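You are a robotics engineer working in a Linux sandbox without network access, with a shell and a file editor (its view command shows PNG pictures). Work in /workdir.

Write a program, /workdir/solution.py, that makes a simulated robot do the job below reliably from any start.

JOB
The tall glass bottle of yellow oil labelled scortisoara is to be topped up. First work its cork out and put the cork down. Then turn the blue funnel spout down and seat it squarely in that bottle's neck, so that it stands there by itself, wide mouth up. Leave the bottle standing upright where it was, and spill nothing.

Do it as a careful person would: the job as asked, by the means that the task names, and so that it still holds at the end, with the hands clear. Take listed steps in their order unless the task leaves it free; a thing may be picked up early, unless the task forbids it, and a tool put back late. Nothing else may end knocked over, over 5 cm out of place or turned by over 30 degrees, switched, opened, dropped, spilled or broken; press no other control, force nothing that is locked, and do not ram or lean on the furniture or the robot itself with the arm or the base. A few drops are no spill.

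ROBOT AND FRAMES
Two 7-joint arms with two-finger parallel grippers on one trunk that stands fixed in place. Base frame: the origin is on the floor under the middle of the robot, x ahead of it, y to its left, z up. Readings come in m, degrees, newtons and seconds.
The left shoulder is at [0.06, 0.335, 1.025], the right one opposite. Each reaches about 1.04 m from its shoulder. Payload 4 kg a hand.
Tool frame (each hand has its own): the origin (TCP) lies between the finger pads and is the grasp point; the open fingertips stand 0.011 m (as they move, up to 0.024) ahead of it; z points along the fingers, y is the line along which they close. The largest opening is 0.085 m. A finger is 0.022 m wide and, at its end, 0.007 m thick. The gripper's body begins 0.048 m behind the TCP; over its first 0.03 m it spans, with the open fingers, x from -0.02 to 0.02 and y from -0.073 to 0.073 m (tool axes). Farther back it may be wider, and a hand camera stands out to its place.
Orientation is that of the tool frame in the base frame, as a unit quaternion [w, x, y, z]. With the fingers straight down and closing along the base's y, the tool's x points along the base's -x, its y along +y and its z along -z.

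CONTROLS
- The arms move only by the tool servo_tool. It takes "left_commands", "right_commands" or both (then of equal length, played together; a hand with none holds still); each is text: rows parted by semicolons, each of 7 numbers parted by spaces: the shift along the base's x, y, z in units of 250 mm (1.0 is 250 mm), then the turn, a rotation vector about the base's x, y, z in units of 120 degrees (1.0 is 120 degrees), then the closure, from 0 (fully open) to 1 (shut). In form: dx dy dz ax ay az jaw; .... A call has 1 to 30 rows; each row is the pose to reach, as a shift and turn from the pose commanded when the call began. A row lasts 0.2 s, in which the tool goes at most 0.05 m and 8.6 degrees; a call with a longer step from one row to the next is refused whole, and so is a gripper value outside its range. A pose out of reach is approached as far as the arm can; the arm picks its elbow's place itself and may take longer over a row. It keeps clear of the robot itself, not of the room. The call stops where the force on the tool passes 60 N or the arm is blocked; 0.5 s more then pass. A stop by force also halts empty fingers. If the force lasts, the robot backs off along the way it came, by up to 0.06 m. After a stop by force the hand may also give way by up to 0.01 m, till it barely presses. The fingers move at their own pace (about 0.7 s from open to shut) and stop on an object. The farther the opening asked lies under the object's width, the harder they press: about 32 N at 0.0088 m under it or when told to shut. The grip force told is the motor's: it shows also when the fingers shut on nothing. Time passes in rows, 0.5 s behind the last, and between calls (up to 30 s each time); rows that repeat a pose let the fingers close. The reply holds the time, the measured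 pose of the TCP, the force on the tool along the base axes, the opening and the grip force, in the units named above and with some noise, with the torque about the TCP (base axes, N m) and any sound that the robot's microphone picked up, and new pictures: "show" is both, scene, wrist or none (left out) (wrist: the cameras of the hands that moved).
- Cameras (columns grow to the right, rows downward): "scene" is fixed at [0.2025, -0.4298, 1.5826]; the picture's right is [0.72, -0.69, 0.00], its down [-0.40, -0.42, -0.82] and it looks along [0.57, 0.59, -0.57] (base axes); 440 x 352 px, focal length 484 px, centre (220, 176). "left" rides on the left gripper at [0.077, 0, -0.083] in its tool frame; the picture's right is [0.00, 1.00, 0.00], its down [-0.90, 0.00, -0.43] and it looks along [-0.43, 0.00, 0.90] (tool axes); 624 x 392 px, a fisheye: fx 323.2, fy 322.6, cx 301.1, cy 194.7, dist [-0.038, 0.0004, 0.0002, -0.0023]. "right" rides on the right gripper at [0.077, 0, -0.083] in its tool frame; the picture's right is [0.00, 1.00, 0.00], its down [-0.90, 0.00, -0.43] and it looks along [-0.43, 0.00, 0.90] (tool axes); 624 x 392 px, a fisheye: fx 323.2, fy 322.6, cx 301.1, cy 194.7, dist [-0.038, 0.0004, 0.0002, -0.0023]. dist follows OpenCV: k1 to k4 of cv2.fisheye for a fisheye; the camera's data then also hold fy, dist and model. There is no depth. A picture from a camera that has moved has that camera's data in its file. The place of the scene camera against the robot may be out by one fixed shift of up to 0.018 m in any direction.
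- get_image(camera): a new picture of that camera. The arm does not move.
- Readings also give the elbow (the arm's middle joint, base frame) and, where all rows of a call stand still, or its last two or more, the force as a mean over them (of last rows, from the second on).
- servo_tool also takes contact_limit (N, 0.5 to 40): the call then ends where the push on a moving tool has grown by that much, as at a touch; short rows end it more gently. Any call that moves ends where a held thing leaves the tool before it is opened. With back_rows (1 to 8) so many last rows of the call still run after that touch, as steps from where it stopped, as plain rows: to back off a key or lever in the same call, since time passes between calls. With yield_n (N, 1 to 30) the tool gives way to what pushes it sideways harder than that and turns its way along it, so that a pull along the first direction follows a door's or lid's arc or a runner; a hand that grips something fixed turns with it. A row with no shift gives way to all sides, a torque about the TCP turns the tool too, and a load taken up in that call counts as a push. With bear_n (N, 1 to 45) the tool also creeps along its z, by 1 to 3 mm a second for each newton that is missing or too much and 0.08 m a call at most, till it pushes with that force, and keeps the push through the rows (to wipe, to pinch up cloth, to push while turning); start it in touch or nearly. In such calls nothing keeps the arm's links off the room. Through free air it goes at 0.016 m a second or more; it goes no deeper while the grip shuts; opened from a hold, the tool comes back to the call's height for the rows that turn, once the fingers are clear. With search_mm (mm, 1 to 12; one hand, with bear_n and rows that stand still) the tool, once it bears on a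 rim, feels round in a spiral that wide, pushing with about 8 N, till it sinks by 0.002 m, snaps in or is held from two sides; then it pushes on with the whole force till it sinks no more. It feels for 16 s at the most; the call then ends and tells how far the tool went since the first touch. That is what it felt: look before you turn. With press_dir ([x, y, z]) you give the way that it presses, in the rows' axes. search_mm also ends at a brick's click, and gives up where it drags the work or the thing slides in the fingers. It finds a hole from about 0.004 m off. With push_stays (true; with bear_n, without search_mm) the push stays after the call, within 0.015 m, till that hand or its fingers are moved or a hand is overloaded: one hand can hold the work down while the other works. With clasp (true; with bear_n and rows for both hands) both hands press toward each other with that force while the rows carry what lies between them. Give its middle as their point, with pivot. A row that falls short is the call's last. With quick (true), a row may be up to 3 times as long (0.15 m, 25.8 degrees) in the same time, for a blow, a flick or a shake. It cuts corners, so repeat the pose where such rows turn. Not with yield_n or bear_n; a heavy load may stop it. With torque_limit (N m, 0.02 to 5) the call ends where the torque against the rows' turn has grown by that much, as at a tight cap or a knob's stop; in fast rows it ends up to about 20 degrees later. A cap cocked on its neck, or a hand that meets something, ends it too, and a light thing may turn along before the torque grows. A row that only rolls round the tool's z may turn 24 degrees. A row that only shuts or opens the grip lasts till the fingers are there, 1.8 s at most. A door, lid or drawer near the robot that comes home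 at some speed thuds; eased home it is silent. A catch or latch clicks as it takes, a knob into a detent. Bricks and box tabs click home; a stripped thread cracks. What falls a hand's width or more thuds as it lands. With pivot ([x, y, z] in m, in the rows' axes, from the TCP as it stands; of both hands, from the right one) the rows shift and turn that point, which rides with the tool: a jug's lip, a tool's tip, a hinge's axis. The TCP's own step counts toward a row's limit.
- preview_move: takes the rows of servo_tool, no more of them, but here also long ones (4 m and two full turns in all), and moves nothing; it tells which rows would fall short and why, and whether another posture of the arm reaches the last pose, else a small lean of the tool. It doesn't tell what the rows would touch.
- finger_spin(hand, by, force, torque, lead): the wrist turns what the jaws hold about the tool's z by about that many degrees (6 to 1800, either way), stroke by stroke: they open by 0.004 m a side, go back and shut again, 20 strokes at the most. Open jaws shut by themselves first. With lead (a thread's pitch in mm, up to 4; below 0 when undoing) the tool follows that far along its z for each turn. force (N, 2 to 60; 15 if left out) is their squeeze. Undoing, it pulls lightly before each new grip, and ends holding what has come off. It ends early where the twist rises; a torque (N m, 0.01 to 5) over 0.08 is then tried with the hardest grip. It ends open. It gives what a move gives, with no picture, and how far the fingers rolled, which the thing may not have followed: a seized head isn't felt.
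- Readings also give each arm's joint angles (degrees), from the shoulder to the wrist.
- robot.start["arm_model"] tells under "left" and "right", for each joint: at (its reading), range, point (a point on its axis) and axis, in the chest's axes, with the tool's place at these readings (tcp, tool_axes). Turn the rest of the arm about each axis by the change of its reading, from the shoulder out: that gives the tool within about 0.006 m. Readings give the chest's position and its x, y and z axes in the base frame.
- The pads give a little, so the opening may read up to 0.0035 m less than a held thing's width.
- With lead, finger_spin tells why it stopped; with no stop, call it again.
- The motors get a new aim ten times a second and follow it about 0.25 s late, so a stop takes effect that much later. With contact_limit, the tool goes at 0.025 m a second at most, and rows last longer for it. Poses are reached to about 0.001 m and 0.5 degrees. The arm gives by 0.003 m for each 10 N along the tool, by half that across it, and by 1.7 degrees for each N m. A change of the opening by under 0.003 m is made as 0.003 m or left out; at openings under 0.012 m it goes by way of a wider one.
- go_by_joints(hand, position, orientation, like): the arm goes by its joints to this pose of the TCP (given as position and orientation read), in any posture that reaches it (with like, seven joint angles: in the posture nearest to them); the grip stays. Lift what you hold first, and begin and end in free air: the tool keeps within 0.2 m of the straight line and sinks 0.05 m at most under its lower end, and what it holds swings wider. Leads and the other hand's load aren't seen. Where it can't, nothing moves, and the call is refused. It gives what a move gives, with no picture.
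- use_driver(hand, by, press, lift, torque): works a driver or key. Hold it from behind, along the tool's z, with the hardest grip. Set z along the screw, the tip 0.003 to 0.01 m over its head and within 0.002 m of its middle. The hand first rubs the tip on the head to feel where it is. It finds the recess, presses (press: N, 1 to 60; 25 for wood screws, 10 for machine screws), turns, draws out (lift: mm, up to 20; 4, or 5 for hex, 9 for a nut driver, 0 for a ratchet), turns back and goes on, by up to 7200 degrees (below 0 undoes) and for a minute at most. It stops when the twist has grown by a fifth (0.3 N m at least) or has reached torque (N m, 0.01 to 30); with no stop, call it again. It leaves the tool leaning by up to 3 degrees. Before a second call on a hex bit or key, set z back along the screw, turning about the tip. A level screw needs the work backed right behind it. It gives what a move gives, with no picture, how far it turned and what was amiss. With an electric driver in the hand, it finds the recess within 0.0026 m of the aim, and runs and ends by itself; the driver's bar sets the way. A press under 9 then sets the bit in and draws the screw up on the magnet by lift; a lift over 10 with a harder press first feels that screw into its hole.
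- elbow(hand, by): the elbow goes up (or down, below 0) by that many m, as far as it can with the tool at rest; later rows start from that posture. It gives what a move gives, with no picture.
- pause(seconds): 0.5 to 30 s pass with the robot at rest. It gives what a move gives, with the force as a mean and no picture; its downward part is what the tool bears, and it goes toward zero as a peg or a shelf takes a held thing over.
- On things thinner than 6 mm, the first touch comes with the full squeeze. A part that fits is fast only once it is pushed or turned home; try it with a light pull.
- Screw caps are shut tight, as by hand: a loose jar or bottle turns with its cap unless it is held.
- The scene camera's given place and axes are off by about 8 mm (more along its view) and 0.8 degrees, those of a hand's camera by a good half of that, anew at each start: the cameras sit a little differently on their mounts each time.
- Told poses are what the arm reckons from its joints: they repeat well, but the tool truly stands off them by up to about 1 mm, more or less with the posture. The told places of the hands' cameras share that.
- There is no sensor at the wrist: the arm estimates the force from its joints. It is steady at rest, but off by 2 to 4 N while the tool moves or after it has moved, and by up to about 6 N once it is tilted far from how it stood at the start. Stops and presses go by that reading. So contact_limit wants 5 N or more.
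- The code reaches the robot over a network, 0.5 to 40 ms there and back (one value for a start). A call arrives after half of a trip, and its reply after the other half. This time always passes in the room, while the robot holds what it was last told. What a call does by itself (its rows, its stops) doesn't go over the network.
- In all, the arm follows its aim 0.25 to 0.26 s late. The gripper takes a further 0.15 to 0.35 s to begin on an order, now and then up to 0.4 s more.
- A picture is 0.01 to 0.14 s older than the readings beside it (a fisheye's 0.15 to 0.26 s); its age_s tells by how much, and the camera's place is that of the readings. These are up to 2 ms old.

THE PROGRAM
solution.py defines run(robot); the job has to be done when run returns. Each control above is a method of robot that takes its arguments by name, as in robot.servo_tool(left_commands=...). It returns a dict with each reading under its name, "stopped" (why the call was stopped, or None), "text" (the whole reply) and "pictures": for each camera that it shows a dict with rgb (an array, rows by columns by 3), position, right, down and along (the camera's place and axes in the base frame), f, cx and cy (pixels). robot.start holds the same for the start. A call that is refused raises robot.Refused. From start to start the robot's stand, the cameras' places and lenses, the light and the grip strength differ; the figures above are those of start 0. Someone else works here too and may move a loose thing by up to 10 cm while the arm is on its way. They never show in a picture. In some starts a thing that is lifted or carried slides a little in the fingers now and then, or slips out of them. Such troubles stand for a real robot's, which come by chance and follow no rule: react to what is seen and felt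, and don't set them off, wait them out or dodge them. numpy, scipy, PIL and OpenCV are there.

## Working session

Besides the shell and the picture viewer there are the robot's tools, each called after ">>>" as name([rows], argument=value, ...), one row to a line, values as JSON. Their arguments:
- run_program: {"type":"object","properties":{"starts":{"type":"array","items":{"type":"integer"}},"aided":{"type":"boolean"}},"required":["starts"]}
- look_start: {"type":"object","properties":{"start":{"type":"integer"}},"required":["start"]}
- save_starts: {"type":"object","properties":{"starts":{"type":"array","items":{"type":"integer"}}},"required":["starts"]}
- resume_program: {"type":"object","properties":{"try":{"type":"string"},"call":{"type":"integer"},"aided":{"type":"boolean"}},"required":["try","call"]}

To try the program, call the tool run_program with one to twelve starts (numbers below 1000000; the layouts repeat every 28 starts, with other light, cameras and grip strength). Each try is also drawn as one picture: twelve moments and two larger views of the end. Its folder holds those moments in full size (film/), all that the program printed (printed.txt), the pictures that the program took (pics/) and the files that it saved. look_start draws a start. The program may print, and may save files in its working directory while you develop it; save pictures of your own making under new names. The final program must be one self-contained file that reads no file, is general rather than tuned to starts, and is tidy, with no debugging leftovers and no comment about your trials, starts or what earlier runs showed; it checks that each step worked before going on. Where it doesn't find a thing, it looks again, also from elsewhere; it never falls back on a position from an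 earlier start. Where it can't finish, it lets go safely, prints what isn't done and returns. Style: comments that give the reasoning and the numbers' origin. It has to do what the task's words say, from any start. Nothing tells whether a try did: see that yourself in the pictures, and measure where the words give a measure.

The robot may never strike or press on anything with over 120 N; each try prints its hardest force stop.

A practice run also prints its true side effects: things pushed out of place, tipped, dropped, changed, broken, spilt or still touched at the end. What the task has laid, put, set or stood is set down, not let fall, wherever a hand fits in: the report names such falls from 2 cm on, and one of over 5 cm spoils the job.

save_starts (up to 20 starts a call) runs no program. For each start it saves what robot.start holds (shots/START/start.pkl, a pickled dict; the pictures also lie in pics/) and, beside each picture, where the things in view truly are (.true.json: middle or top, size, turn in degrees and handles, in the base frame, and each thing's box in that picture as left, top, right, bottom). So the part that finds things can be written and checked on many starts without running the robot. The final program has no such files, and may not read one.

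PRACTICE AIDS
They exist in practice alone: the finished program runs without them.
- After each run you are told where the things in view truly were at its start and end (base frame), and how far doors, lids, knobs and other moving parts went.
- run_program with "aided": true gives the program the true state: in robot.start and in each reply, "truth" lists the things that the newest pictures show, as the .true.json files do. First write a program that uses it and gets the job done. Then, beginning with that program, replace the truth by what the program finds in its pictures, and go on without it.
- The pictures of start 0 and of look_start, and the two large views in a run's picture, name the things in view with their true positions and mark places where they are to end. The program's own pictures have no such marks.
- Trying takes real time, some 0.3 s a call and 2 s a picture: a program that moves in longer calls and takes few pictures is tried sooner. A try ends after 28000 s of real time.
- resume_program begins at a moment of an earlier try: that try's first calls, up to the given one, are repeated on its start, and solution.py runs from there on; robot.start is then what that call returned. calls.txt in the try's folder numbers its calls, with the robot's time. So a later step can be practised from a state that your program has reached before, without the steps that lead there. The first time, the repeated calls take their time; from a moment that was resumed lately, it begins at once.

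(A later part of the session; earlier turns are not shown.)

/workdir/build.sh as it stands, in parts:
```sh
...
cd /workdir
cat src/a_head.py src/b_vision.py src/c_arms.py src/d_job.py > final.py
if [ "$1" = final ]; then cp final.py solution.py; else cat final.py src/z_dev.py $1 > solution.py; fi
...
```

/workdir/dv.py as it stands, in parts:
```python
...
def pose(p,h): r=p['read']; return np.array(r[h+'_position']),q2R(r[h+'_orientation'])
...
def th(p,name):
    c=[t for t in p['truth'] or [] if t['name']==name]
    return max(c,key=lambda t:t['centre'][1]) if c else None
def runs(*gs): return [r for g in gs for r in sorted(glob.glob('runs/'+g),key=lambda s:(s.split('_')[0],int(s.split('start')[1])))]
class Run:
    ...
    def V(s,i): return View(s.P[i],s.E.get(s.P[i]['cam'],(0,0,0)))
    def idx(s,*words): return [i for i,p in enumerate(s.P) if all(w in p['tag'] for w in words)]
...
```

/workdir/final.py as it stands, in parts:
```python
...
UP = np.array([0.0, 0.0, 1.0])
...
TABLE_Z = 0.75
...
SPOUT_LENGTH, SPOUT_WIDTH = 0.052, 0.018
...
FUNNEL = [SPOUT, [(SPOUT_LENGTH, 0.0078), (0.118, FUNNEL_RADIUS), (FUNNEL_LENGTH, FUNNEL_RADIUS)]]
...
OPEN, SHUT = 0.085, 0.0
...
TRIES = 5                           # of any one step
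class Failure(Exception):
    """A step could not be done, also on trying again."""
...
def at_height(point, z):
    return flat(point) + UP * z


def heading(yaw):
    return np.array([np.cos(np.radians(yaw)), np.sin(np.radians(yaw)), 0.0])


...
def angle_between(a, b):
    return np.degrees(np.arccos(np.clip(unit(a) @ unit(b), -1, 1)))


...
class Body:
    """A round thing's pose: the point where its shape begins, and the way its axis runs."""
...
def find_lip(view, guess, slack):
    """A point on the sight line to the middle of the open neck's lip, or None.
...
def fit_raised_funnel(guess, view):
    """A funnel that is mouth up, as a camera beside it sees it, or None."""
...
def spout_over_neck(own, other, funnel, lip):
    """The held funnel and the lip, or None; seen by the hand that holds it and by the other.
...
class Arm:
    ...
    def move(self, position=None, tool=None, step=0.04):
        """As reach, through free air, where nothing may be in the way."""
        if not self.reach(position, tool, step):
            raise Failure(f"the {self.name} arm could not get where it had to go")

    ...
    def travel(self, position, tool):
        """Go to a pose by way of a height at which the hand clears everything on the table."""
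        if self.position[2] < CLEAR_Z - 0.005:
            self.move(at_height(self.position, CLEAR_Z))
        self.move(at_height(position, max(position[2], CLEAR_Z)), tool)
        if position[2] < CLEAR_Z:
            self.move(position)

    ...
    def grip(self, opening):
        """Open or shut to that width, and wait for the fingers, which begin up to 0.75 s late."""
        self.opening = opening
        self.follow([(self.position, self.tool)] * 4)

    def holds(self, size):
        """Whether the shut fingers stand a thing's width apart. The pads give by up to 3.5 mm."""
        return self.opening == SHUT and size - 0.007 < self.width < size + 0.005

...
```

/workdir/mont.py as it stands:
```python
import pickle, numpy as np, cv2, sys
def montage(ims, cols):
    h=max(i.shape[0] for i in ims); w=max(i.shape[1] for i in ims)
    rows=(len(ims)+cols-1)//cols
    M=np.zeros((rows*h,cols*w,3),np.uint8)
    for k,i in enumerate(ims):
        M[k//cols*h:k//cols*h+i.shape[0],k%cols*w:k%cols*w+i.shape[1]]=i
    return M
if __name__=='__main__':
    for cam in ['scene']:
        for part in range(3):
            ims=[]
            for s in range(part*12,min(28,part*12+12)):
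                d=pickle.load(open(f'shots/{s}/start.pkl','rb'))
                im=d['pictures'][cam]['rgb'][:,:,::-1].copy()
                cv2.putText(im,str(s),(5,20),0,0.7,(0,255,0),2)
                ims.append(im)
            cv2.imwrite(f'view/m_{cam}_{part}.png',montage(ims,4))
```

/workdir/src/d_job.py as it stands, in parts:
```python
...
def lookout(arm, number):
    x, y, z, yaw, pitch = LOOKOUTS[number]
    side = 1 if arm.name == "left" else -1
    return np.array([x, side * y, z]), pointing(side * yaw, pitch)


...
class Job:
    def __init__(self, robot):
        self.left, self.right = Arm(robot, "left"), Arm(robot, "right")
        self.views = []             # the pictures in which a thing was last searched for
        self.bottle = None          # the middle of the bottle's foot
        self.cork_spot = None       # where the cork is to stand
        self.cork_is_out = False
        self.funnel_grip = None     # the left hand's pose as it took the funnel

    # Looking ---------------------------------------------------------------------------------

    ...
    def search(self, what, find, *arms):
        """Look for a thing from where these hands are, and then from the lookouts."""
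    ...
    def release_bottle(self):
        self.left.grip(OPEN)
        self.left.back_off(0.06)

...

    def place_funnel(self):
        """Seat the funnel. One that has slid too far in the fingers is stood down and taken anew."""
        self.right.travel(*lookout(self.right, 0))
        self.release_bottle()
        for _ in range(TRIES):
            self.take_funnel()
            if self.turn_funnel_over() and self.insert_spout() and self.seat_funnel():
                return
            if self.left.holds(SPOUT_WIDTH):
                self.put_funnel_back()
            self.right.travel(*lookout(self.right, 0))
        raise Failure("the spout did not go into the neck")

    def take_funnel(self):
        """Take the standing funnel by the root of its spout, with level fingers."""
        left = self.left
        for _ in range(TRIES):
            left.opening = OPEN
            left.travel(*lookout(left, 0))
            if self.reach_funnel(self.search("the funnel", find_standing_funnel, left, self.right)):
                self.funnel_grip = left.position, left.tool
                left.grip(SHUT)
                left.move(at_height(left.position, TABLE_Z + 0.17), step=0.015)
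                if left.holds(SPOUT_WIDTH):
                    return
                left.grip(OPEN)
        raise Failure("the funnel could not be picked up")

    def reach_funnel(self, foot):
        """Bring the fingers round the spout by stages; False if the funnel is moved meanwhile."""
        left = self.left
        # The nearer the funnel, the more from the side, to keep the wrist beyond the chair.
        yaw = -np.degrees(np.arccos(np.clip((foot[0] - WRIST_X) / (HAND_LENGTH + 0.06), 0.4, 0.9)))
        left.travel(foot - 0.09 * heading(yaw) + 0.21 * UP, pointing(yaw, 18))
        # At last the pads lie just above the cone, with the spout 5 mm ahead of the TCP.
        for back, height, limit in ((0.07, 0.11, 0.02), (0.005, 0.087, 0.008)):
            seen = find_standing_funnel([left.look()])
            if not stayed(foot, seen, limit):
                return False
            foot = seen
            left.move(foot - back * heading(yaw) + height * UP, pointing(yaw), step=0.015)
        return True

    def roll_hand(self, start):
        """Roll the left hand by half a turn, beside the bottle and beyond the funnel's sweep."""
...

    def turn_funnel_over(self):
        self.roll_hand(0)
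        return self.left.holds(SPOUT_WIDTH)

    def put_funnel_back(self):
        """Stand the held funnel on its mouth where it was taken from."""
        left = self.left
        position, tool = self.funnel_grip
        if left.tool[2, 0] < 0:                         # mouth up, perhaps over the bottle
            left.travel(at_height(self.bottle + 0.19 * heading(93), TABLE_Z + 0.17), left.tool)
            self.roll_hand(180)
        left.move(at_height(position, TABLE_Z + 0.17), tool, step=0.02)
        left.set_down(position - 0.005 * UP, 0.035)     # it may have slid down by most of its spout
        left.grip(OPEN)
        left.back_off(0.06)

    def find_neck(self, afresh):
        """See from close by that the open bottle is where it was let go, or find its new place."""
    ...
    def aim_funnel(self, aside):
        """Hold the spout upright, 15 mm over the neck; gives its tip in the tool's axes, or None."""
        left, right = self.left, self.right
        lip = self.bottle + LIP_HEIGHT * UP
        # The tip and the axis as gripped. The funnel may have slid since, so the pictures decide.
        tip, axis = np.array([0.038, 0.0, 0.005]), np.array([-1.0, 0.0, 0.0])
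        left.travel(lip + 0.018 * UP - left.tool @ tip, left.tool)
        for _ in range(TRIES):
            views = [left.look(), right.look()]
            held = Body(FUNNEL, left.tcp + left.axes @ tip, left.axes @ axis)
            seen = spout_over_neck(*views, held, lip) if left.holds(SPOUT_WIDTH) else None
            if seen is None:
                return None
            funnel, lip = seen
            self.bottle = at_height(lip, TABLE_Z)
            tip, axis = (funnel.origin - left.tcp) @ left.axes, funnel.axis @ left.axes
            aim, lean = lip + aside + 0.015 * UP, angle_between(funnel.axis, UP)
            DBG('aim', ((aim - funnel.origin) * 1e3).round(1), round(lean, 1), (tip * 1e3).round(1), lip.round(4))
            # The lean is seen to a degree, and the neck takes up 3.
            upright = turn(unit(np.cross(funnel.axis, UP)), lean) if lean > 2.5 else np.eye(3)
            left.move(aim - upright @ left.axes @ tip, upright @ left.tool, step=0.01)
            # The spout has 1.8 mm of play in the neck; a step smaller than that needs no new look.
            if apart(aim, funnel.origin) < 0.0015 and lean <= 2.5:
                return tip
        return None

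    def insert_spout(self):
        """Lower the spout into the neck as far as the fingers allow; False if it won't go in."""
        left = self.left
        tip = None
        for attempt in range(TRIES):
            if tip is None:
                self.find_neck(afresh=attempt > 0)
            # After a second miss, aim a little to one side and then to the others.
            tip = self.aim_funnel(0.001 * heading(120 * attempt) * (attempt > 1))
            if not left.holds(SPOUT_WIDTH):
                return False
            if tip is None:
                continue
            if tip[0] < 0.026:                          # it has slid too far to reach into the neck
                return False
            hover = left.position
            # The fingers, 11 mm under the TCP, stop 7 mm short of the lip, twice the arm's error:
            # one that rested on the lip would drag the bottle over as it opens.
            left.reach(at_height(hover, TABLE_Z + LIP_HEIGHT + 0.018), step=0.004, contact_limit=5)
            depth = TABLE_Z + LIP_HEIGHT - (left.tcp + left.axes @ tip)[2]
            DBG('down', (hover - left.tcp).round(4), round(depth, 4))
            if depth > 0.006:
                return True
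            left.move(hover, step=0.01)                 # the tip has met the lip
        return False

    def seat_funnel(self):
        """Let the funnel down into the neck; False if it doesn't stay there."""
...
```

```bash
cd /workdir && cat st.py; cat h2.py; cat lb.py; cat dv.py; ls runs | tail -30
```

```text
# summary of runs: dbg + slides
import sys,os
from h2 import *
np.set_printoptions(precision=0,suppress=True,floatmode='fixed')
for r in [r for g in sys.argv[1:] for r in sorted(glob.glob('runs/'+g),key=lambda s:(s.split('_')[0],int(s.split('start')[1])))]:
    E=entries(r); d=open(r+'/dbg.txt').read().splitlines() if os.path.exists(r+'/dbg.txt') else []
    aims=[l for l in d if l.startswith('aim')]
    tip=re.findall(r'\[([^\]]*)\]',aims[-1])[1].split() if aims else None
    seats=[re.findall(r'\(([0-9.]+)\)',l) for l in d if l.startswith('seat')]
    mv=[]
    for name in ('funnel','oil bottle'):
        p0=E[0].get(name)
        for e in E:
            if p0 is None or (name=='funnel' and e['left_width']<0.03): break
            if np.linalg.norm(e[name][0]-p0[0])>0.008: mv.append('%s moved@%d %s %s'%(name,e['n'],e['tag'].split()[0],(e[name][0]-p0[0])*1e3)); break
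    print(r[5:],'aims',len(aims),'downs',sum(l.startswith('down') for l in d),'tip',tip,'seat',[('%.0f/%.0f'%(float(s[0])*1e3,float(s[1])) if s else None) for s in seats],*mv)
# in-hand history of funnel (tip in left tool axes) and cork (in right tool axes)
import sys,re,ast,numpy as np,glob
from scipy.spatial.transform import Rotation
def entries(r):
    E=[];st={}
    for l in open(r+'/log.txt'):
        if l.startswith('##'): E.append(dict(st,n=int(l.split()[1]),tag=' '.join(l.split()[2:]),fresh=False))
        elif 'TRUTH' in l:
            for t in ast.literal_eval(l.strip()[6:]): st[t[0]]=E[-1][t[0]]=(np.array(t[1]),t[3],t[4])
        elif ' | ' in l:
            E[-1]['fresh']=True; E[-1]['text']=l
            for p in l.strip().split(' | '):
                k,_,v=p.partition(': ')
                if k.startswith(('left_','right_')) or k=='t':
                    try: st[k]=E[-1][k]=np.array(ast.literal_eval(v))
                    except Exception: pass
    return E
def ax(e,h): return Rotation.from_quat(np.roll(e[h+'_orientation'],-1)).as_matrix()
if __name__=='__main__':
  np.set_printoptions(precision=0,suppress=True,floatmode='fixed')
  for r in [r for g in sys.argv[1:] for r in sorted(glob.glob('runs/'+g),key=lambda s:(s.split('_')[0],int(s.split('start')[1])))]:
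    out=[];last={}
    for e in entries(r):
        if not e['fresh']: continue
        for name,h,w in (('funnel','left',.03),('cork','right',.03)):
            if name in e and e[h+'_width']<w and e[h+'_grip_force']>8:
                c,yaw,tilt=e[name]; v=(c-e[h+'_position'])@ax(e,h)*1e3
                if name=='cork' and np.linalg.norm(v)>40: continue
                if name not in last or np.linalg.norm(v-last[name])>2.5: out.append('%d %s %s%s/%s w%.1f f%.0f'%(e['n'],e['tag'].split()[0][:14],name[0],v,tilt,e[h+'_width']*1e3,e[h+'_grip_force'])); last[name]=v
    print(r[5:],'; '.join(out))
from h2 import *
np.set_printoptions(precision=1,suppress=True,floatmode='fixed')
r='runs/'+sys.argv[1]; a,b=int(sys.argv[2]),int(sys.argv[3])
for e in entries(r)[a:b]:
    print(e['n'],e['tag'][:40],'t',e['t'],'L',e['left_position']*1e3,'w%.1f'%(e['left_width']*1e3),'g',e['left_grip_force'],'F',e['left_force'],'b',e['oil bottle'][0]*1e3,e['oil bottle'][2],'f',e['funnel'][0]*1e3,e['funnel'][2])
import glob,pickle,time,sys
exec(open('src/a_head.py').read()+open('src/b_vision.py').read())
from mont import montage
np.set_printoptions(precision=1,suppress=True,linewidth=220,sign=' ',floatmode='fixed')
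def q2R(q): return Rotation.from_quat([q[1],q[2],q[3],q[0]]).as_matrix()
def pose(p,h): r=p['read']; return np.array(r[h+'_position']),q2R(r[h+'_orientation'])
def shot(p): return View(p),*pose(p,p['cam']),p['read'][p['cam']+'_width']
def th(p,name):
    c=[t for t in p['truth'] or [] if t['name']==name]
    return max(c,key=lambda t:t['centre'][1]) if c else None
def runs(*gs): return [r for g in gs for r in sorted(glob.glob('runs/'+g),key=lambda s:(s.split('_')[0],int(s.split('start')[1])))]
class Run:
    def __init__(s,r):
        s.name=r; s.P=pickle.load(open(r+'/pics.pkl','rb')); s.E={}
        for p in s.P:
            if 'get_ready' in p['tag'] and p['cam'] not in s.E: s.E[p['cam']]=mount_error(*shot(p))[0]
    def V(s,i): return View(s.P[i],s.E.get(s.P[i]['cam'],(0,0,0)))
    def idx(s,*words): return [i for i,p in enumerate(s.P) if all(w in p['tag'] for w in words)]
def draw(im,v,body,col=(0,255,0),k=1):
    for part in body.shape:
        px=v.project(body.rings(part))*k+(k-1)/2
        h=cv2.convexHull(np.float32(px)); cv2.polylines(im,[np.int32(h*16)],True,col,1,cv2.LINE_AA,4)
017_start43
017_start44
017_start45
017_start46
017_start47
017_start48
017_start49
017_start50
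017_start51
017_start52
017_start53
018_start54
018_start55
018_start56
018_start57
018_start58
018_start59
018_start60
018_start61
018_start62
018_start63
018_start64
018_start65
019_start37
020_start37
021_start37
022_start37
023_start23
023_start34
023_start37
```

```bash
cd /workdir && cat runs/023_start34/dbg.txt; python3 h2.py 023_start34 2>&1 | tail -80
```

```text
aim [ 0.7 -0.4 -3.3] 0.3 [37.5  2.   5.3] [ 0.8913 -0.0873  0.961 ]
aim [ 13.2  -3.4 -17.7] 7.1 [23.7  1.6 -7.8] [ 0.8915 -0.087   0.961 ]
aim [ 1.6 -0.7  1.1] 0.4 [25.3  1.5 -8.2] [ 0.892  -0.0874  0.961 ]
aim [ 0.8  0.3 -0.3] 0.4 [25.4  1.2 -8.4] [ 0.8918 -0.0875  0.961 ]
aim [  6.6  -1.5 -13. ] 2.9 [29.1  0.9 -0. ] [ 0.8916 -0.0872  0.961 ]
aim [ 0.9 -0.9 -0. ] 0.3 [29.9  0.8 -0.2] [ 0.8914 -0.0874  0.961 ]
down [ 0.0008 -0.0011  0.0264] 0.0114
seat (np.float64(0.04651024990080177), np.float64(2.0488145170278327))
023_start34 32 pull_cork c[-15.   0.  11.]/0 w21.6 f30; 58 take_funnel<pl f[-25.   9.  10.]/0 w18.0 f31; 61 roll_hand<turn f[-25.   9.   7.]/90 w18.0 f31; 103 take_funnel<pl f[-40.   8.   6.]/1 w16.4 f31; 106 roll_hand<turn f[-42.  10.   4.]/178 w16.4 f31; 170 roll_hand<put_ f[-45.  10.   2.]/90 w16.0 f30; 171 roll_hand<put_ f[-49.  10.   1.]/6 w15.7 f31; 193 take_funnel<pl f[-25.  10.   8.]/0 w17.6 f30; 196 roll_hand<turn f[-33.   9.   4.]/90 w16.7 f31; 204 aim_funnel<ins f[-37.   9.   2.]/173 w16.4 f31; 222 put_funnel_bac f[-39.   9.   0.]/178 w16.4 f30; 247 take_funnel<pl f[-25.  10.   8.]/0 w17.6 f31; 248 take_funnel<pl f[-40.   9.   8.]/1 w16.4 f31; 257 aim_funnel<ins f[-43.   9.   5.]/176 w16.4 f30; 258 aim_funnel<ins f[-45.  10.   4.]/173 w16.0 f30; 338 take_funnel<pl f[-26.  10.  10.]/0 w18.0 f31; 340 roll_hand<turn f[-29.   9.   8.]/1 w17.3 f30; 341 roll_hand<turn f[-33.  10.   4.]/90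 w16.7 f31
```

```bash
cd /workdir && cat > t34.py <<'EOF'
from dv import *
for r in runs(*sys.argv[1:]):
  R=Run(r)
  I=R.idx('aim_funnel','left')
  for i in I:
    own,other=R.V(i),R.V(i+1)
    tcp,A=pose(R.P[i],'left')
    b=th(R.P[i+1],'oil bottle') or th(R.P[i],'oil bottle'); f=th(R.P[i+1],'funnel') or th(R.P[i],'funnel')
    lip=at_height(np.array(b['centre']),0.961)
    held=Body(FUNNEL,tcp+A@np.array([.038,0,.005]),A@np.array([-1.,0,0]))
    s=fit_raised_funnel(held,other)
    res=spout_over_neck(own,other,held,lip)
    print(i,R.P[i]['tag'][:8],'w',R.P[i]['read']['left_width'],'true c',(np.array(f['centre'])-tcp)@A*1e3,f['tilt'],'fit',None if s is None else ((s.origin-tcp)@A*1e3,round(angle_between(s.axis,UP),1)),'res',None if res is None else (res[0].origin-tcp)@A*1e3,'lips',[find_lip(v,lip,.01) is not None for v in (own,other)])
EOF
python3 t34.py 023_start34 023_start23
```

```text
18 #71 aim_ w 0.018 true c [-25.2   9.1   7.2] 180 fit (array([ 37.4,   0.5,   4.6]), np.float64(0.2)) res [ 37.5   2.0   5.3] lips [True, True]
25 #115 aim w 0.0164 true c [-42.0  10.1   4.3] 178 fit None res None lips [True, True]
28 #127 aim w 0.0164 true c [-41.7  10.1   3.9] 178 fit None res None lips [True, True]
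31 #139 aim w 0.0164 true c [-42.1   9.6   3.9] 178 fit (array([ 24.1,  10.4,   1.1]), np.float64(2.8)) res None lips [True, True]
34 #151 aim w 0.0164 true c [-41.9   9.6   3.7] 178 fit (array([ 24.5,  10.2,   0.5]), np.float64(3.4)) res None lips [True, True]
37 #163 aim w 0.0164 true c [-41.9   9.6   4.7] 178 fit (array([ 24.6,  10.2,   0.6]), np.float64(2.9)) res None lips [True, True]
44 #206 aim w 0.0164 true c [-36.6   9.3   1.7] 172 fit (array([24.2, 11.2, -4.3]), np.float64(7.1)) res [23.7  1.6 -7.8] lips [True, True]
46 #211 aim w 0.0164 true c [-36.1   9.6   1.0] 179 fit (array([26.4, 10.7, -5.8]), np.float64(1.4)) res [24.1  1.1 -8.2] lips [True, True]
48 #216 aim w 0.0164 true c [-36.5   9.5   1.2] 179 fit (array([26.7, 10.6, -6.0]), np.float64(1.5)) res [24.4  1.2 -8.3] lips [True, True]
55 #260 aim w 0.016 true c [-45.8   9.6   3.6] 173 fit None res None lips [True, True]
58 #272 aim w 0.016 true c [-45.2   9.4   3.6] 173 fit None res None lips [True, True]
61 #284 aim w 0.016 true c [-45.5   9.5   4.4] 173 fit None res None lips [True, True]
64 #296 aim w 0.016 true c [-45.4  10.0   3.2] 173 fit None res None lips [True, True]
67 #308 aim w 0.016 true c [-45.5   9.5   3.5] 173 fit None res None lips [True, True]
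74 #351 aim w 0.0167 true c [-32.9  10.2   4.9] 177 fit (array([ 29.1,   6.4,   1.7]), np.float64(2.9)) res [29.1  0.9 -0.0] lips [True, True]
76 #356 aim w 0.0167 true c [-32.9   9.7   4.2] 179 fit (array([ 30.4,   6.1,   1.2]), np.float64(0.8)) res [29.3  0.7 -0.2] lips [True, True]
18 #71 aim_ w 0.018 true c [-24.7   8.8   9.7] 180 fit (array([38.1, -0.1,  5.4]), np.float64(0.0)) res [38.1 -1.7  5.6] lips [True, True]
25 #115 aim w 0.0175 true c [-26.8   9.4   7.3] 179 fit (array([ 35.5,   1.8,   3.7]), np.float64(1.1)) res [35.2 -1.5  3.6] lips [True, True]
27 #120 aim w 0.0175 true c [-26.9   9.8   6.7] 179 fit (array([ 35.6,   1.8,   3.6]), np.float64(1.0)) res [35.3 -1.7  3.4] lips [True, True]
```

```bash
cd /workdir && python3 st.py '01[1-8]_*' | grep -i moved; ls runs | grep start11$
```

```text
011_start11 aims 0 downs 0 tip None seat [] funnel moved@25 move [-31.  27.   1.]
016_start37 aims 0 downs 0 tip None seat [] oil bottle moved@85 seat_funnel [2. 8. 3.]
011_start11
012_start11
```

```bash
cd /workdir && python3 lb.py 011_start11 18 32; ls runs/011_start11 runs/012_start11; cat runs/011_start11/calls.txt | head -40
```

```text
18 move right [ 0.7805 -0.0875 0.7825] t 41.1 L [889.3 -38.1 860.0] w45.6 g 38.3 F [-2.3  0.5  0.8] b [889.0 -38.0 855.0] 0 f [880.0 140.0 812.0] 0
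19 move right [ 0.7379 -0.0989 0.826 ] t 42.2 L [889.4 -38.2 860.0] w45.6 g 38.3 F [-1.8  1.0  0.4] b [890.0 -38.0 855.0] 0 f [880.0 140.0 812.0] 0
20 move right [ 0.74 -0.158 1. ] t 43.9 L [889.3 -38.1 860.0] w45.6 g 39.2 F [-1.7  1.0 -0.5] b [889.0 -38.0 855.0] 0 f [880.0 140.0 812.0] 0
21 move left [ 0.889 -0.038 0.86 ] t 45.6 L [889.3 -38.0 860.0] w85.1 g 0.1 F [-1.1  0.8 -0.5] b [889.0 -38.0 855.0] 0 f [880.0 140.0 812.0] 0
22 move left [0.8284 0.0408 0.86 ] t 47.3 L [828.1  40.7 860.1] w85.1 g 0.1 F [-0.2  0.7 -1.6] b [889.0 -38.0 855.0] 0 f [880.0 140.0 812.0] 0
23 move left [0.8284 0.0408 0.96 ] t 48.4 L [827.9  40.9 959.6] w85.1 g 0.0 F [-0.9  0.9 -2.6] b [889.0 -38.0 855.0] 0 f [880.0 140.0 812.0] 0
24 move left [0.7894 0.1923 0.96 ] t 49.9 L [789.3 192.4 959.5] w85.1 g 0.2 F [-0.6 -0.1 -0.2] b [889.0 -38.0 855.0] 0 f [880.0 140.0 812.0] 0
25 move left [0.7984 0.188 0.87 ] t 51.0 L [799.1 187.9 870.5] w85.1 g 0.1 F [-2.6  0.6 -0.2] b [889.0 -38.0 855.0] 0 f [849.0 167.0 813.0] 0
26 move left [0.7584 0.2193 0.96 ] t 52.2 L [758.0 220.2 959.8] w85.1 g 0.0 F [ 1.1  1.4 -1.1] b [889.0 -38.0 855.0] 0 f [819.0 194.0 812.0] 0
27 move left [0.7674 0.215 0.87 ] t 53.4 L [768.3 215.0 869.3] w85.1 g 0.1 F [-1.3  2.6 -1.1] b [889.0 -38.0 855.0] 0 f [819.0 194.0 812.0] 0
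28 move left [0.7284 0.2463 0.96 ] t 54.5 L [727.7 246.2 960.2] w85.1 g 0.0 F [-1.7  0.6 -1.0] b [889.0 -38.0 855.0] 0 f [819.0 194.0 812.0] 0
29 move left [0.7374 0.242 0.87 ] t 55.6 L [736.3 243.8 906.4] w85.1 g 0.1 F [-2.5 -0.3 -2.3] b [889.0 -38.0 855.0] 0 f [819.0 194.0 812.0] 0
30 move left [0.7646 0.2294 0.837 ] t 56.6 L [753.0 240.5 874.0] w51.2 g 0.0 F [-1.9 -0.3 -1.5] b [889.0 -38.0 855.0] 0 f [819.0 194.0 812.0] 0
31 move left [0.8145 0.2061 0.837 ] t 58.4 L [813.5 204.2 835.5] w51.2 g 0.1 F [-1.9  3.2 -0.5] b [889.0 -38.0 855.0] 0 f [819.0 194.0 812.0] 0
runs/011_start11:
calls.txt
film
film.png
log.txt
pics
pics.pkl
printed.txt
solution.py

runs/012_start11:
calls.txt
film
film.png
log.txt
pics
pics.pkl
printed.txt
solution.py
1 9.2 s go_by_joints
2 17.8 s go_by_joints
3 17.8 s get_image
4 17.8 s get_image
5 19.9 s servo_tool
6 21.2 s servo_tool
7 22.1 s servo_tool
8 23.3 s servo_tool
9 25.2 s servo_tool
10 27.3 s servo_tool
11 28.8 s servo_tool
12 30.7 s servo_tool
13 33.2 s servo_tool
14 34.1 s servo_tool
15 35.2 s servo_tool
16 36.4 s servo_tool
17 39.4 s servo_tool
18 41.1 s servo_tool
19 42.2 s servo_tool
20 43.9 s servo_tool
21 45.6 s servo_tool
22 47.3 s servo_tool
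23 48.4 s servo_tool
24 49.9 s servo_tool
25 51.0 s servo_tool
26 52.2 s servo_tool
27 53.4 s servo_tool
28 54.5 s servo_tool
29 55.6 s servo_tool
30 56.6 s servo_tool
31 58.4 s servo_tool
32 60.3 s servo_tool
33 61.6 s servo_tool
34 64.5 s servo_tool
35 67.4 s servo_tool
36 68.5 s servo_tool
37 72.0 s servo_tool
38 73.0 s servo_tool
39 74.1 s servo_tool
40 74.1 s get_image
```

```bash
cd /workdir && python3 lb.py 012_start11 0 90 | cut -c1-200 | awk '{print}' | sed -e 's/ g .* b / b /' | head -90; cat runs/012_start11/printed.txt
```

```text
0 start t 0.0 L [ 351.1  135.3 1212.6] w85.1 b [889.0 -38.0 855.0] 0 f [880.0 140.0 812.0] 0
1 get_ready go_by_joints left t 8.7 L [ 599.6  220.2 1079.7] w85.1 b [889.0 -38.0 855.0] 0 f [880.0 140.0 812.0] 0
2 get_ready pause t 9.7 L [ 599.7  220.0 1079.6] w85.1 b [889.0 -38.0 855.0] 0 f [880.0 140.0 812.0] 0
3 get_ready get_image left t 9.7 L [ 599.7  220.0 1079.6] w85.1 b [889.0 -38.0 855.0] 0 f [880.0 140.0 812.0] 0
4 get_ready go_by_joints right t 18.4 L [ 599.6  220.0 1079.6] w85.1 b [889.0 -38.0 855.0] 0 f [880.0 140.0 812.0] 0
5 get_ready pause t 19.4 L [ 599.6  220.0 1079.6] w85.1 b [889.0 -38.0 855.0] 0 f [880.0 140.0 812.0] 0
6 get_ready get_image right t 19.4 L [ 599.6  220.0 1079.6] w85.1 b [889.0 -38.0 855.0] 0 f [880.0 140.0 812.0] 0
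7 search<hold_bottle pause t 20.5 L [ 599.6  220.0 1079.6] w85.1 b [889.0 -38.0 855.0] 0 f [880.0 140.0 812.0] 0
8 search<hold_bottle get_image left t 20.5 L [ 599.6  220.0 1079.6] w85.1 b [889.0 -38.0 855.0] 0 f [880.0 140.0 812.0] 0
9 search<hold_bottle pause t 21.5 L [ 599.6  220.0 1079.6] w85.1 b [889.0 -38.0 855.0] 0 f [880.0 140.0 812.0] 0
10 search<hold_bottle get_image right t 21.5 L [ 599.6  220.0 1079.6] w85.1 b [889.0 -38.0 855.0] 0 f [880.0 140.0 812.0] 0
11 watch_bottle<reach_bottle servo_tool rig t 23.5 L [ 599.6  220.0 1079.8] w85.1 b [889.0 -38.0 855.0] 0 f [880.0 140.0 812.0] 0
12 watch_bottle<reach_bottle servo_tool rig t 24.4 L [ 599.6  220.0 1079.6] w85.1 b [889.0 -38.0 855.0] 0 f [880.0 140.0 812.0] 0
13 reach_bottle<hold_bottle servo_tool left t 26.6 L [ 831.3   40.2 1080.5] w85.1 b [889.0 -38.0 855.0] 0 f [880.0 140.0 812.0] 0
14 reach_bottle<hold_bottle servo_tool left t 28.0 L [831.6  40.8 950.2] w85.1 b [889.0 -38.0 855.0] 0 f [880.0 140.0 812.0] 0
15 reach_bottle<hold_bottle pause t 29.0 L [831.4  40.6 950.3] w85.1 b [889.0 -38.0 855.0] 0 f [880.0 140.0 812.0] 0
16 reach_bottle<hold_bottle get_image left t 29.0 L [831.4  40.6 950.3] w85.1 b [889.0 -38.0 855.0] 0 f [880.0 140.0 812.0] 0
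17 reach_bottle<hold_bottle pause t 30.0 L [831.4  40.6 950.2] w85.1 b [889.0 -38.0 855.0] 0 f [880.0 140.0 812.0] 0
18 reach_bottle<hold_bottle get_image right t 30.0 L [831.4  40.6 950.2] w85.1 b [889.0 -38.0 855.0] 0 f [880.0 140.0 812.0] 0
19 reach_bottle<hold_bottle servo_tool left t 32.0 L [843.1  12.5 860.5] w85.1 b [889.0 -38.0 855.0] 0 f [880.0 140.0 812.0] 0
20 reach_bottle<hold_bottle pause t 33.0 L [842.9  12.8 860.3] w85.1 b [889.0 -38.0 855.0] 0 f [880.0 140.0 812.0] 0
21 reach_bottle<hold_bottle get_image right t 33.0 L [842.9  12.8 860.3] w85.1 b [889.0 -38.0 855.0] 0 f [880.0 140.0 812.0] 0
22 reach_bottle<hold_bottle servo_tool left t 34.6 L [887.0 -42.0 859.5] w85.1 b [889.0 -38.0 855.0] 0 f [880.0 140.0 812.0] 0
23 reach_bottle<hold_bottle pause t 35.6 L [887.0 -41.9 859.8] w85.1 b [889.0 -38.0 855.0] 0 f [880.0 140.0 812.0] 0
24 reach_bottle<hold_bottle get_image right t 35.6 L [887.0 -41.9 859.8] w85.1 b [889.0 -38.0 855.0] 0 f [880.0 140.0 812.0] 0
25 hold_bottle servo_tool left t 37.6 L [886.9 -41.6 860.0] w46.1 b [887.0 -42.0 856.0] 0 f [880.0 140.0 812.0] 0
26 pull_cork pause t 38.6 L [886.9 -41.6 860.0] w46.1 b [887.0 -42.0 856.0] 0 f [880.0 140.0 812.0] 0
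27 pull_cork get_image right t 38.6 L [886.9 -41.6 860.0] w46.1 b [887.0 -42.0 856.0] 0 f [880.0 140.0 812.0] 0
28 pull_cork servo_tool right t 40.9 L [887.1 -41.8 859.9] w46.1 b [887.0 -42.0 856.0] 0 f [880.0 140.0 812.0] 0
29 pull_cork pause t 41.9 L [887.1 -41.8 859.9] w46.1 b [887.0 -42.0 856.0] 0 f [880.0 140.0 812.0] 0
30 pull_cork get_image right t 41.9 L [887.1 -41.8 859.9] w46.1 b [887.0 -42.0 856.0] 0 f [880.0 140.0 812.0] 0
31 pull_cork servo_tool right t 44.3 L [887.1 -41.8 859.9] w46.1 b [887.0 -42.0 856.0] 0 f [880.0 140.0 812.0] 0
32 pull_cork servo_tool right t 46.2 L [887.1 -41.8 859.9] w46.1 b [887.0 -42.0 856.0] 0 f [880.0 140.0 812.0] 0
33 work_cork_out<pull_cork servo_tool right t 50.3 L [887.2 -41.8 859.8] w45.6 b [887.0 -42.0 856.0] 0 f [880.0 140.0 812.0] 0
34 work_cork_out<pull_cork servo_tool right t 51.8 L [887.2 -41.8 859.8] w45.6 b [887.0 -42.0 855.0] 0 f [880.0 140.0 812.0] 0
35 put_cork_down servo_tool right t 53.1 L [887.3 -41.8 859.8] w45.6 b [887.0 -42.0 855.0] 0 f [880.0 140.0 812.0] 0
36 put_cork_down servo_tool right t 54.6 L [887.2 -41.8 859.8] w45.6 b [887.0 -42.0 855.0] 0 f [880.0 140.0 812.0] 0
37 put_cork_down servo_tool right t 56.7 L [887.2 -41.8 859.8] w45.6 b [887.0 -42.0 856.0] 0 f [880.0 140.0 812.0] 0
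38 put_cork_down servo_tool right t 58.6 L [887.2 -41.8 859.8] w45.6 b [887.0 -42.0 855.0] 0 f [880.0 140.0 812.0] 0
39 put_cork_down servo_tool right t 59.9 L [887.2 -41.8 859.8] w45.6 b [887.0 -42.0 855.0] 0 f [880.0 140.0 812.0] 0
40 watch_bottle servo_tool right t 61.8 L [887.2 -41.8 859.8] w45.6 b [887.0 -42.0 856.0] 0 f [880.0 140.0 812.0] 0
41 watch_bottle servo_tool right t 63.4 L [887.1 -41.7 859.8] w45.6 b [887.0 -42.0 856.0] 0 f [880.0 140.0 812.0] 0
42 watch_bottle servo_tool right t 64.3 L [887.1 -41.7 859.8] w45.6 b [887.0 -42.0 856.0] 0 f [880.0 140.0 812.0] 0
43 release_bottle servo_tool left t 66.4 L [887.1 -41.7 859.9] w85.1 b [887.0 -42.0 855.0] 0 f [880.0 140.0 812.0] 0
44 release_bottle servo_tool left t 67.7 L [849.8   4.5 859.8] w85.1 b [887.0 -42.0 855.0] 0 f [880.0 140.0 812.0] 0
45 take_funnel servo_tool left t 69.6 L [ 849.4    5.4 1079.6] w85.1 b [887.0 -42.0 855.0] 0 f [880.0 140.0 812.0] 0
46 take_funnel servo_tool left t 71.9 L [ 599.1  220.5 1079.6] w85.1 b [887.0 -42.0 855.0] 0 f [880.0 140.0 812.0] 0
47 search<take_funnel pause t 72.9 L [ 599.5  220.0 1079.6] w85.1 b [887.0 -42.0 855.0] 0 f [880.0 140.0 812.0] 0
48 search<take_funnel get_image left t 72.9 L [ 599.5  220.0 1079.6] w85.1 b [887.0 -42.0 855.0] 0 f [880.0 140.0 812.0] 0
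49 search<take_funnel pause t 73.9 L [ 599.5  220.0 1079.5] w85.1 b [887.0 -42.0 855.0] 0 f [880.0 140.0 812.0] 0
50 search<take_funnel get_image right t 73.9 L [ 599.5  220.0 1079.5] w85.1 b [887.0 -42.0 855.0] 0 f [880.0 140.0 812.0] 0
51 reach_funnel<take_funnel servo_tool left t 76.1 L [ 800.4  186.9 1079.6] w85.1 b [887.0 -42.0 855.0] 0 f [880.0 140.0 812.0] 0
52 reach_funnel<take_funnel servo_tool left t 77.4 L [800.5 186.3 960.4] w85.1 b [887.0 -42.0 855.0] 0 f [880.0 140.0 812.0] 0
53 reach_funnel<take_funnel pause t 78.4 L [800.5 186.8 960.3] w85.1 b [887.0 -42.0 855.0] 0 f [880.0 140.0 812.0] 0
54 reach_funnel<take_funnel get_image left t 78.4 L [800.5 186.8 960.3] w85.1 b [887.0 -42.0 855.0] 0 f [880.0 140.0 812.0] 0
55 reach_funnel<take_funnel servo_tool left t 80.4 L [817.1 181.1 859.7] w85.1 b [887.0 -42.0 855.0] 0 f [880.0 140.0 812.0] 0
56 reach_funnel<take_funnel pause t 81.4 L [816.8 181.3 859.7] w85.1 b [887.0 -42.0 855.0] 0 f [880.0 140.0 812.0] 0
57 reach_funnel<take_funnel get_image left t 81.4 L [816.8 181.3 859.7] w85.1 b [887.0 -42.0 855.0] 0 f [880.0 140.0 812.0] 0
58 reach_funnel<take_funnel servo_tool left t 83.1 L [875.8 152.4 836.1] w85.1 b [887.0 -42.0 855.0] 0 f [880.0 140.0 812.0] 0
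59 take_funnel servo_tool left t 85.2 L [876.0 152.3 837.1] w17.9 b [887.0 -42.0 855.0] 0 f [880.0 140.0 813.0] 0
60 take_funnel servo_tool left t 86.9 L [875.8 151.8 919.6] w17.9 b [887.0 -42.0 855.0] 0 f [880.0 140.0 895.0] 0
61 turn_funnel_over servo_tool left t 87.6 L [875.3 146.2 919.6] w17.9 b [887.0 -42.0 855.0] 0 f [880.0 134.0 895.0] 0
62 turn_funnel_over servo_tool left t 90.7 L [874.9 146.2 918.9] w17.9 b [887.0 -42.0 855.0] 0 f [894.0 165.0 910.0] 90
63 turn_funnel_over servo_tool left t 94.0 L [874.7 145.4 919.1] w17.9 b [887.0 -42.0 855.0] 0 f [887.0 150.0 944.0] 180
64 search<aim_funnel pause t 95.0 L [875.0 145.7 919.9] w17.9 b [887.0 -42.0 855.0] 0 f [887.0 150.0 945.0] 180
65 search<aim_funnel get_image right t 95.0 L [875.0 145.7 919.9] w17.9 b [887.0 -42.0 855.0] 0 f [887.0 150.0 945.0] 180
66 watch_bottle<aim_funnel servo_tool right t 96.0 L [875.0 145.7 919.7] w17.9 b [887.0 -42.0 855.0] 0 f [887.0 150.0 944.0] 180
67 watch_bottle<aim_funnel servo_tool right t 96.7 L [875.0 145.8 919.8] w17.9 b [887.0 -42.0 855.0] 0 f [887.0 150.0 944.0] 180
68 watch_bottle<aim_funnel servo_tool right t 97.6 L [875.0 145.8 919.8] w17.9 b [887.0 -42.0 855.0] 0 f [887.0 150.0 944.0] 180
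69 aim_funnel<seat_funnel servo_tool left t 99.1 L [ 875.0  146.2 1079.6] w17.9 b [887.0 -42.0 855.0] 0 f [ 887.0  150.0 1104.0] 180
70 aim_funnel<seat_funnel servo_tool left t 100.6 L [ 879.8  -42.8 1080.0] w17.9 b [887.0 -42.0 855.0] 0 f [ 892.0  -39.0 1104.0] 180
71 aim_funnel<seat_funnel servo_tool left t 101.5 L [ 879.9  -43.4 1018.7] w17.9 b [887.0 -42.0 855.0] 0 f [ 892.0  -39.0 1043.0] 180
72 aim_funnel<seat_funnel pause t 102.5 L [ 880.0  -43.3 1018.5] w17.9 b [887.0 -42.0 855.0] 0 f [ 892.0  -39.0 1043.0] 180
73 aim_funnel<seat_funnel get_image left t 102.5 L [ 880.0  -43.3 1018.5] w17.9 b [887.0 -42.0 855.0] 0 f [ 892.0  -39.0 1043.0] 180
74 aim_funnel<seat_funnel pause t 103.6 L [ 880.0  -43.3 1018.4] w17.9 b [887.0 -42.0 855.0] 0 f [ 892.0  -39.0 1043.0] 180
75 aim_funnel<seat_funnel get_image right t 103.6 L [ 880.0  -43.3 1018.4] w17.9 b [887.0 -42.0 855.0] 0 f [ 892.0  -39.0 1043.0] 180
76 aim_funnel<seat_funnel servo_tool left t 104.7 L [ 882.8  -38.9 1005.6] w17.9 b [887.0 -42.0 855.0] 0 f [ 895.0  -35.0 1030.0] 180
77 aim_funnel<seat_funnel pause t 105.7 L [ 882.6  -39.3 1006.2] w17.9 b [887.0 -42.0 855.0] 0 f [ 894.0  -35.0 1031.0] 180
78 aim_funnel<seat_funnel get_image left t 105.7 L [ 882.6  -39.3 1006.2] w17.9 b [887.0 -42.0 855.0] 0 f [ 894.0  -35.0 1031.0] 180
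79 aim_funnel<seat_funnel pause t 106.8 L [ 882.6  -39.3 1006.0] w17.9 b [887.0 -42.0 855.0] 0 f [ 894.0  -35.0 1031.0] 180
80 aim_funnel<seat_funnel get_image right t 106.8 L [ 882.6  -39.3 1006.0] w17.9 b [887.0 -42.0 855.0] 0 f [ 894.0  -35.0 1031.0] 180
81 aim_funnel<seat_funnel servo_tool left t 107.7 L [ 881.9  -39.9 1006.0] w17.9 b [887.0 -42.0 855.0] 0 f [ 894.0  -36.0 1031.0] 180
82 aim_funnel<seat_funnel pause t 108.7 L [ 881.9  -39.8 1006.0] w17.9 b [887.0 -42.0 855.0] 0 f [ 894.0  -36.0 1030.0] 180
83 aim_funnel<seat_funnel get_image left t 108.7 L [ 881.9  -39.8 1006.0] w17.9 b [887.0 -42.0 855.0] 0 f [ 894.0  -36.0 1030.0] 180
84 aim_funnel<seat_funnel pause t 109.8 L [ 881.9  -39.8 1006.0] w17.9 b [887.0 -42.0 855.0] 0 f [ 894.0  -36.0 1031.0] 180
85 aim_funnel<seat_funnel get_image right t 109.8 L [ 881.9  -39.8 1006.0] w17.9 b [887.0 -42.0 855.0] 0 f [ 894.0  -36.0 1031.0] 180
86 seat_funnel servo_tool left t 112.3 L [882.1 -39.7 973.4] w17.9 b [887.0 -42.0 855.0] 0 f [894.0 -35.0 998.0] 180
87 seat_funnel servo_tool left t 113.7 L [882.1 -39.7 973.2] w20.8 b [887.0 -42.0 855.0] 0 f [894.0 -35.0 993.0] 179
88 seat_funnel servo_tool left t 115.4 L [882.1 -39.7 973.2] w27.2 b [887.0 -42.0 855.0] 0 f [894.0 -35.0 988.0] 178
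89 seat_funnel servo_tool left t 117.1 L [882.1 -39.5 974.2] w34.4 b [887.0 -42.0 855.0] 0 f [894.0 -35.0 985.0] 178
aim [  2.2   3.8 -12.8] 1.1 [37.1 -0.2  5.3] [ 0.8869 -0.042   0.9606]
aim [ 0.  -0.7 -0. ] 0.6 [37.  -0.1  4.4] [ 0.8866 -0.0419  0.9612]
aim [ 0.5  0.1 -0.5] 0.5 [36.8 -0.3  4.7] [ 0.8866 -0.042   0.9607]
down [ 0.0003 -0.0007  0.0328]
```

```bash
cd /workdir && cp -r src src_bak_$(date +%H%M) && python3 - <<'EOF'
import re
p='src/d_job.py'; s=open(p).read()

s=s.replace('''        self.views = []             # the pictures in which a thing was last searched for
        self.bottle = None          # the middle of the bottle's foot
        self.cork_spot = None       # where the cork is to stand
        self.cork_is_out = False
        self.funnel_grip = None     # the left hand's pose as it took the funnel
''','''        self.views = []             # the pictures in which a thing was last searched for
        self.bottle = None          # the middle of the bottle's foot
        self.cork_spot = None       # where the cork is to stand
        self.cork_is_out = False
        self.funnel_grip = None     # the left hand's pose as it took the funnel
        self.spout_width = None     # and its opening then
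''')

old=s[s.index('    def place_funnel(self):'):s.index('    def reach_funnel(self, foot):')]
new='''    def place_funnel(self):
        """Seat the funnel. If it slides too far in the fingers, stand it down and take it anew."""
        self.right.travel(*lookout(self.right, 0))
        self.release_bottle()
        for _ in range(2 * TRIES):
            self.take_funnel()
            if self.has_funnel():
                self.roll_hand(0)
                if self.insert_spout() and self.seat_funnel():
                    return
            if self.left.holds(SPOUT_WIDTH):
                self.put_funnel_back()
            self.right.travel(*lookout(self.right, 0))
        raise Failure("the spout did not go into the neck")

    def has_funnel(self):
        """Whether the funnel is in the hand, with enough of its spout free to go into the neck.

        The spout tapers: the fingers have closed by 1.5 mm once it has slid by 14 mm.
        """
        return self.left.holds(SPOUT_WIDTH) and self.left.width > self.spout_width - 0.0015

    def take_funnel(self):
        """Take the standing funnel by the root of its spout, with level fingers, and lift it."""
        left = self.left
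        for _ in range(TRIES):
            left.opening = OPEN
            left.travel(*lookout(left, 0))
            if self.reach_funnel(self.search("the funnel", find_standing_funnel, left, self.right)):
                left.grip(SHUT)
                self.funnel_grip, self.spout_width = (left.position, left.tool), left.width
                if left.holds(SPOUT_WIDTH):
                    left.move(at_height(left.position, TABLE_Z + 0.17), step=0.015)
                    return
                left.grip(OPEN)
        raise Failure("the funnel could not be picked up")

'''
s=s.replace(old,new)
old=s[s.index('    def turn_funnel_over(self):'):s.index('    def put_funnel_back(self):')]
s=s.replace(old,'')
s=s.replace("seen = spout_over_neck(*views, held, lip) if left.holds(SPOUT_WIDTH) else None","seen = spout_over_neck(*views, held, lip) if self.has_funnel() else None")
old=s[s.index('    def insert_spout(self):'):s.index('            hover = left.position\n')]
new='''    def insert_spout(self):
        """Lower the spout into the neck as far as the fingers allow; False if it won't go in."""
        left = self.left
        tip, blind = None, 0
        for attempt in range(TRIES):
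            if blind == 2 or not self.has_funnel():
                break
            if tip is None:
                self.find_neck(afresh=attempt > 0)
            # After a second miss, aim a little to one side and then to the others.
            tip = self.aim_funnel(0.001 * heading(120 * attempt) * (attempt > 1))
            if tip is None:
                blind += 1
                continue
            if tip[0] < 0.026:                          # it has slid too far to reach into the neck
                break
'''
s=s.replace(old,new)
open(p,'w').write(s)
EOF
sed -n '/def insert_spout/,/def seat_funnel/p' src/d_job.py; cat x2.py
```

```text
    def insert_spout(self):
        """Lower the spout into the neck as far as the fingers allow; False if it won't go in."""
        left = self.left
        tip, blind = None, 0
        for attempt in range(TRIES):
            if blind == 2 or not self.has_funnel():
                break
            if tip is None:
                self.find_neck(afresh=attempt > 0)
            # After a second miss, aim a little to one side and then to the others.
            tip = self.aim_funnel(0.001 * heading(120 * attempt) * (attempt > 1))
            if tip is None:
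                blind += 1
                continue
            if tip[0] < 0.026:                          # it has slid too far to reach into the neck
                break
            hover = left.position
            # The fingers, 11 mm under the TCP, stop 7 mm short of the lip, twice the arm's error:
            # one that rested on the lip would drag the bottle over as it opens.
            left.reach(at_height(hover, TABLE_Z + LIP_HEIGHT + 0.018), step=0.004, contact_limit=5)
            depth = TABLE_Z + LIP_HEIGHT - (left.tcp + left.axes @ tip)[2]
            DBG('down', (hover - left.tcp).round(4), round(depth, 4))
            if depth > 0.006:
                return True
            left.move(hover, step=0.01)                 # the tip has met the lip
        return False

    def seat_funnel(self):
def run(robot):
    log=_Log(robot); L=Arm(log,'left'); R=Arm(log,'right')
    L.opening=SHUT
    L.move(L.position+DZ*UP)
    for o in (0.0205, 0.027, 0.034, 0.043, 0.06): L.grip(o)
    L.back_off(0.1)
    _pk.dump(log.pics,open('pics.pkl','wb'))
DZ=-0.001
```

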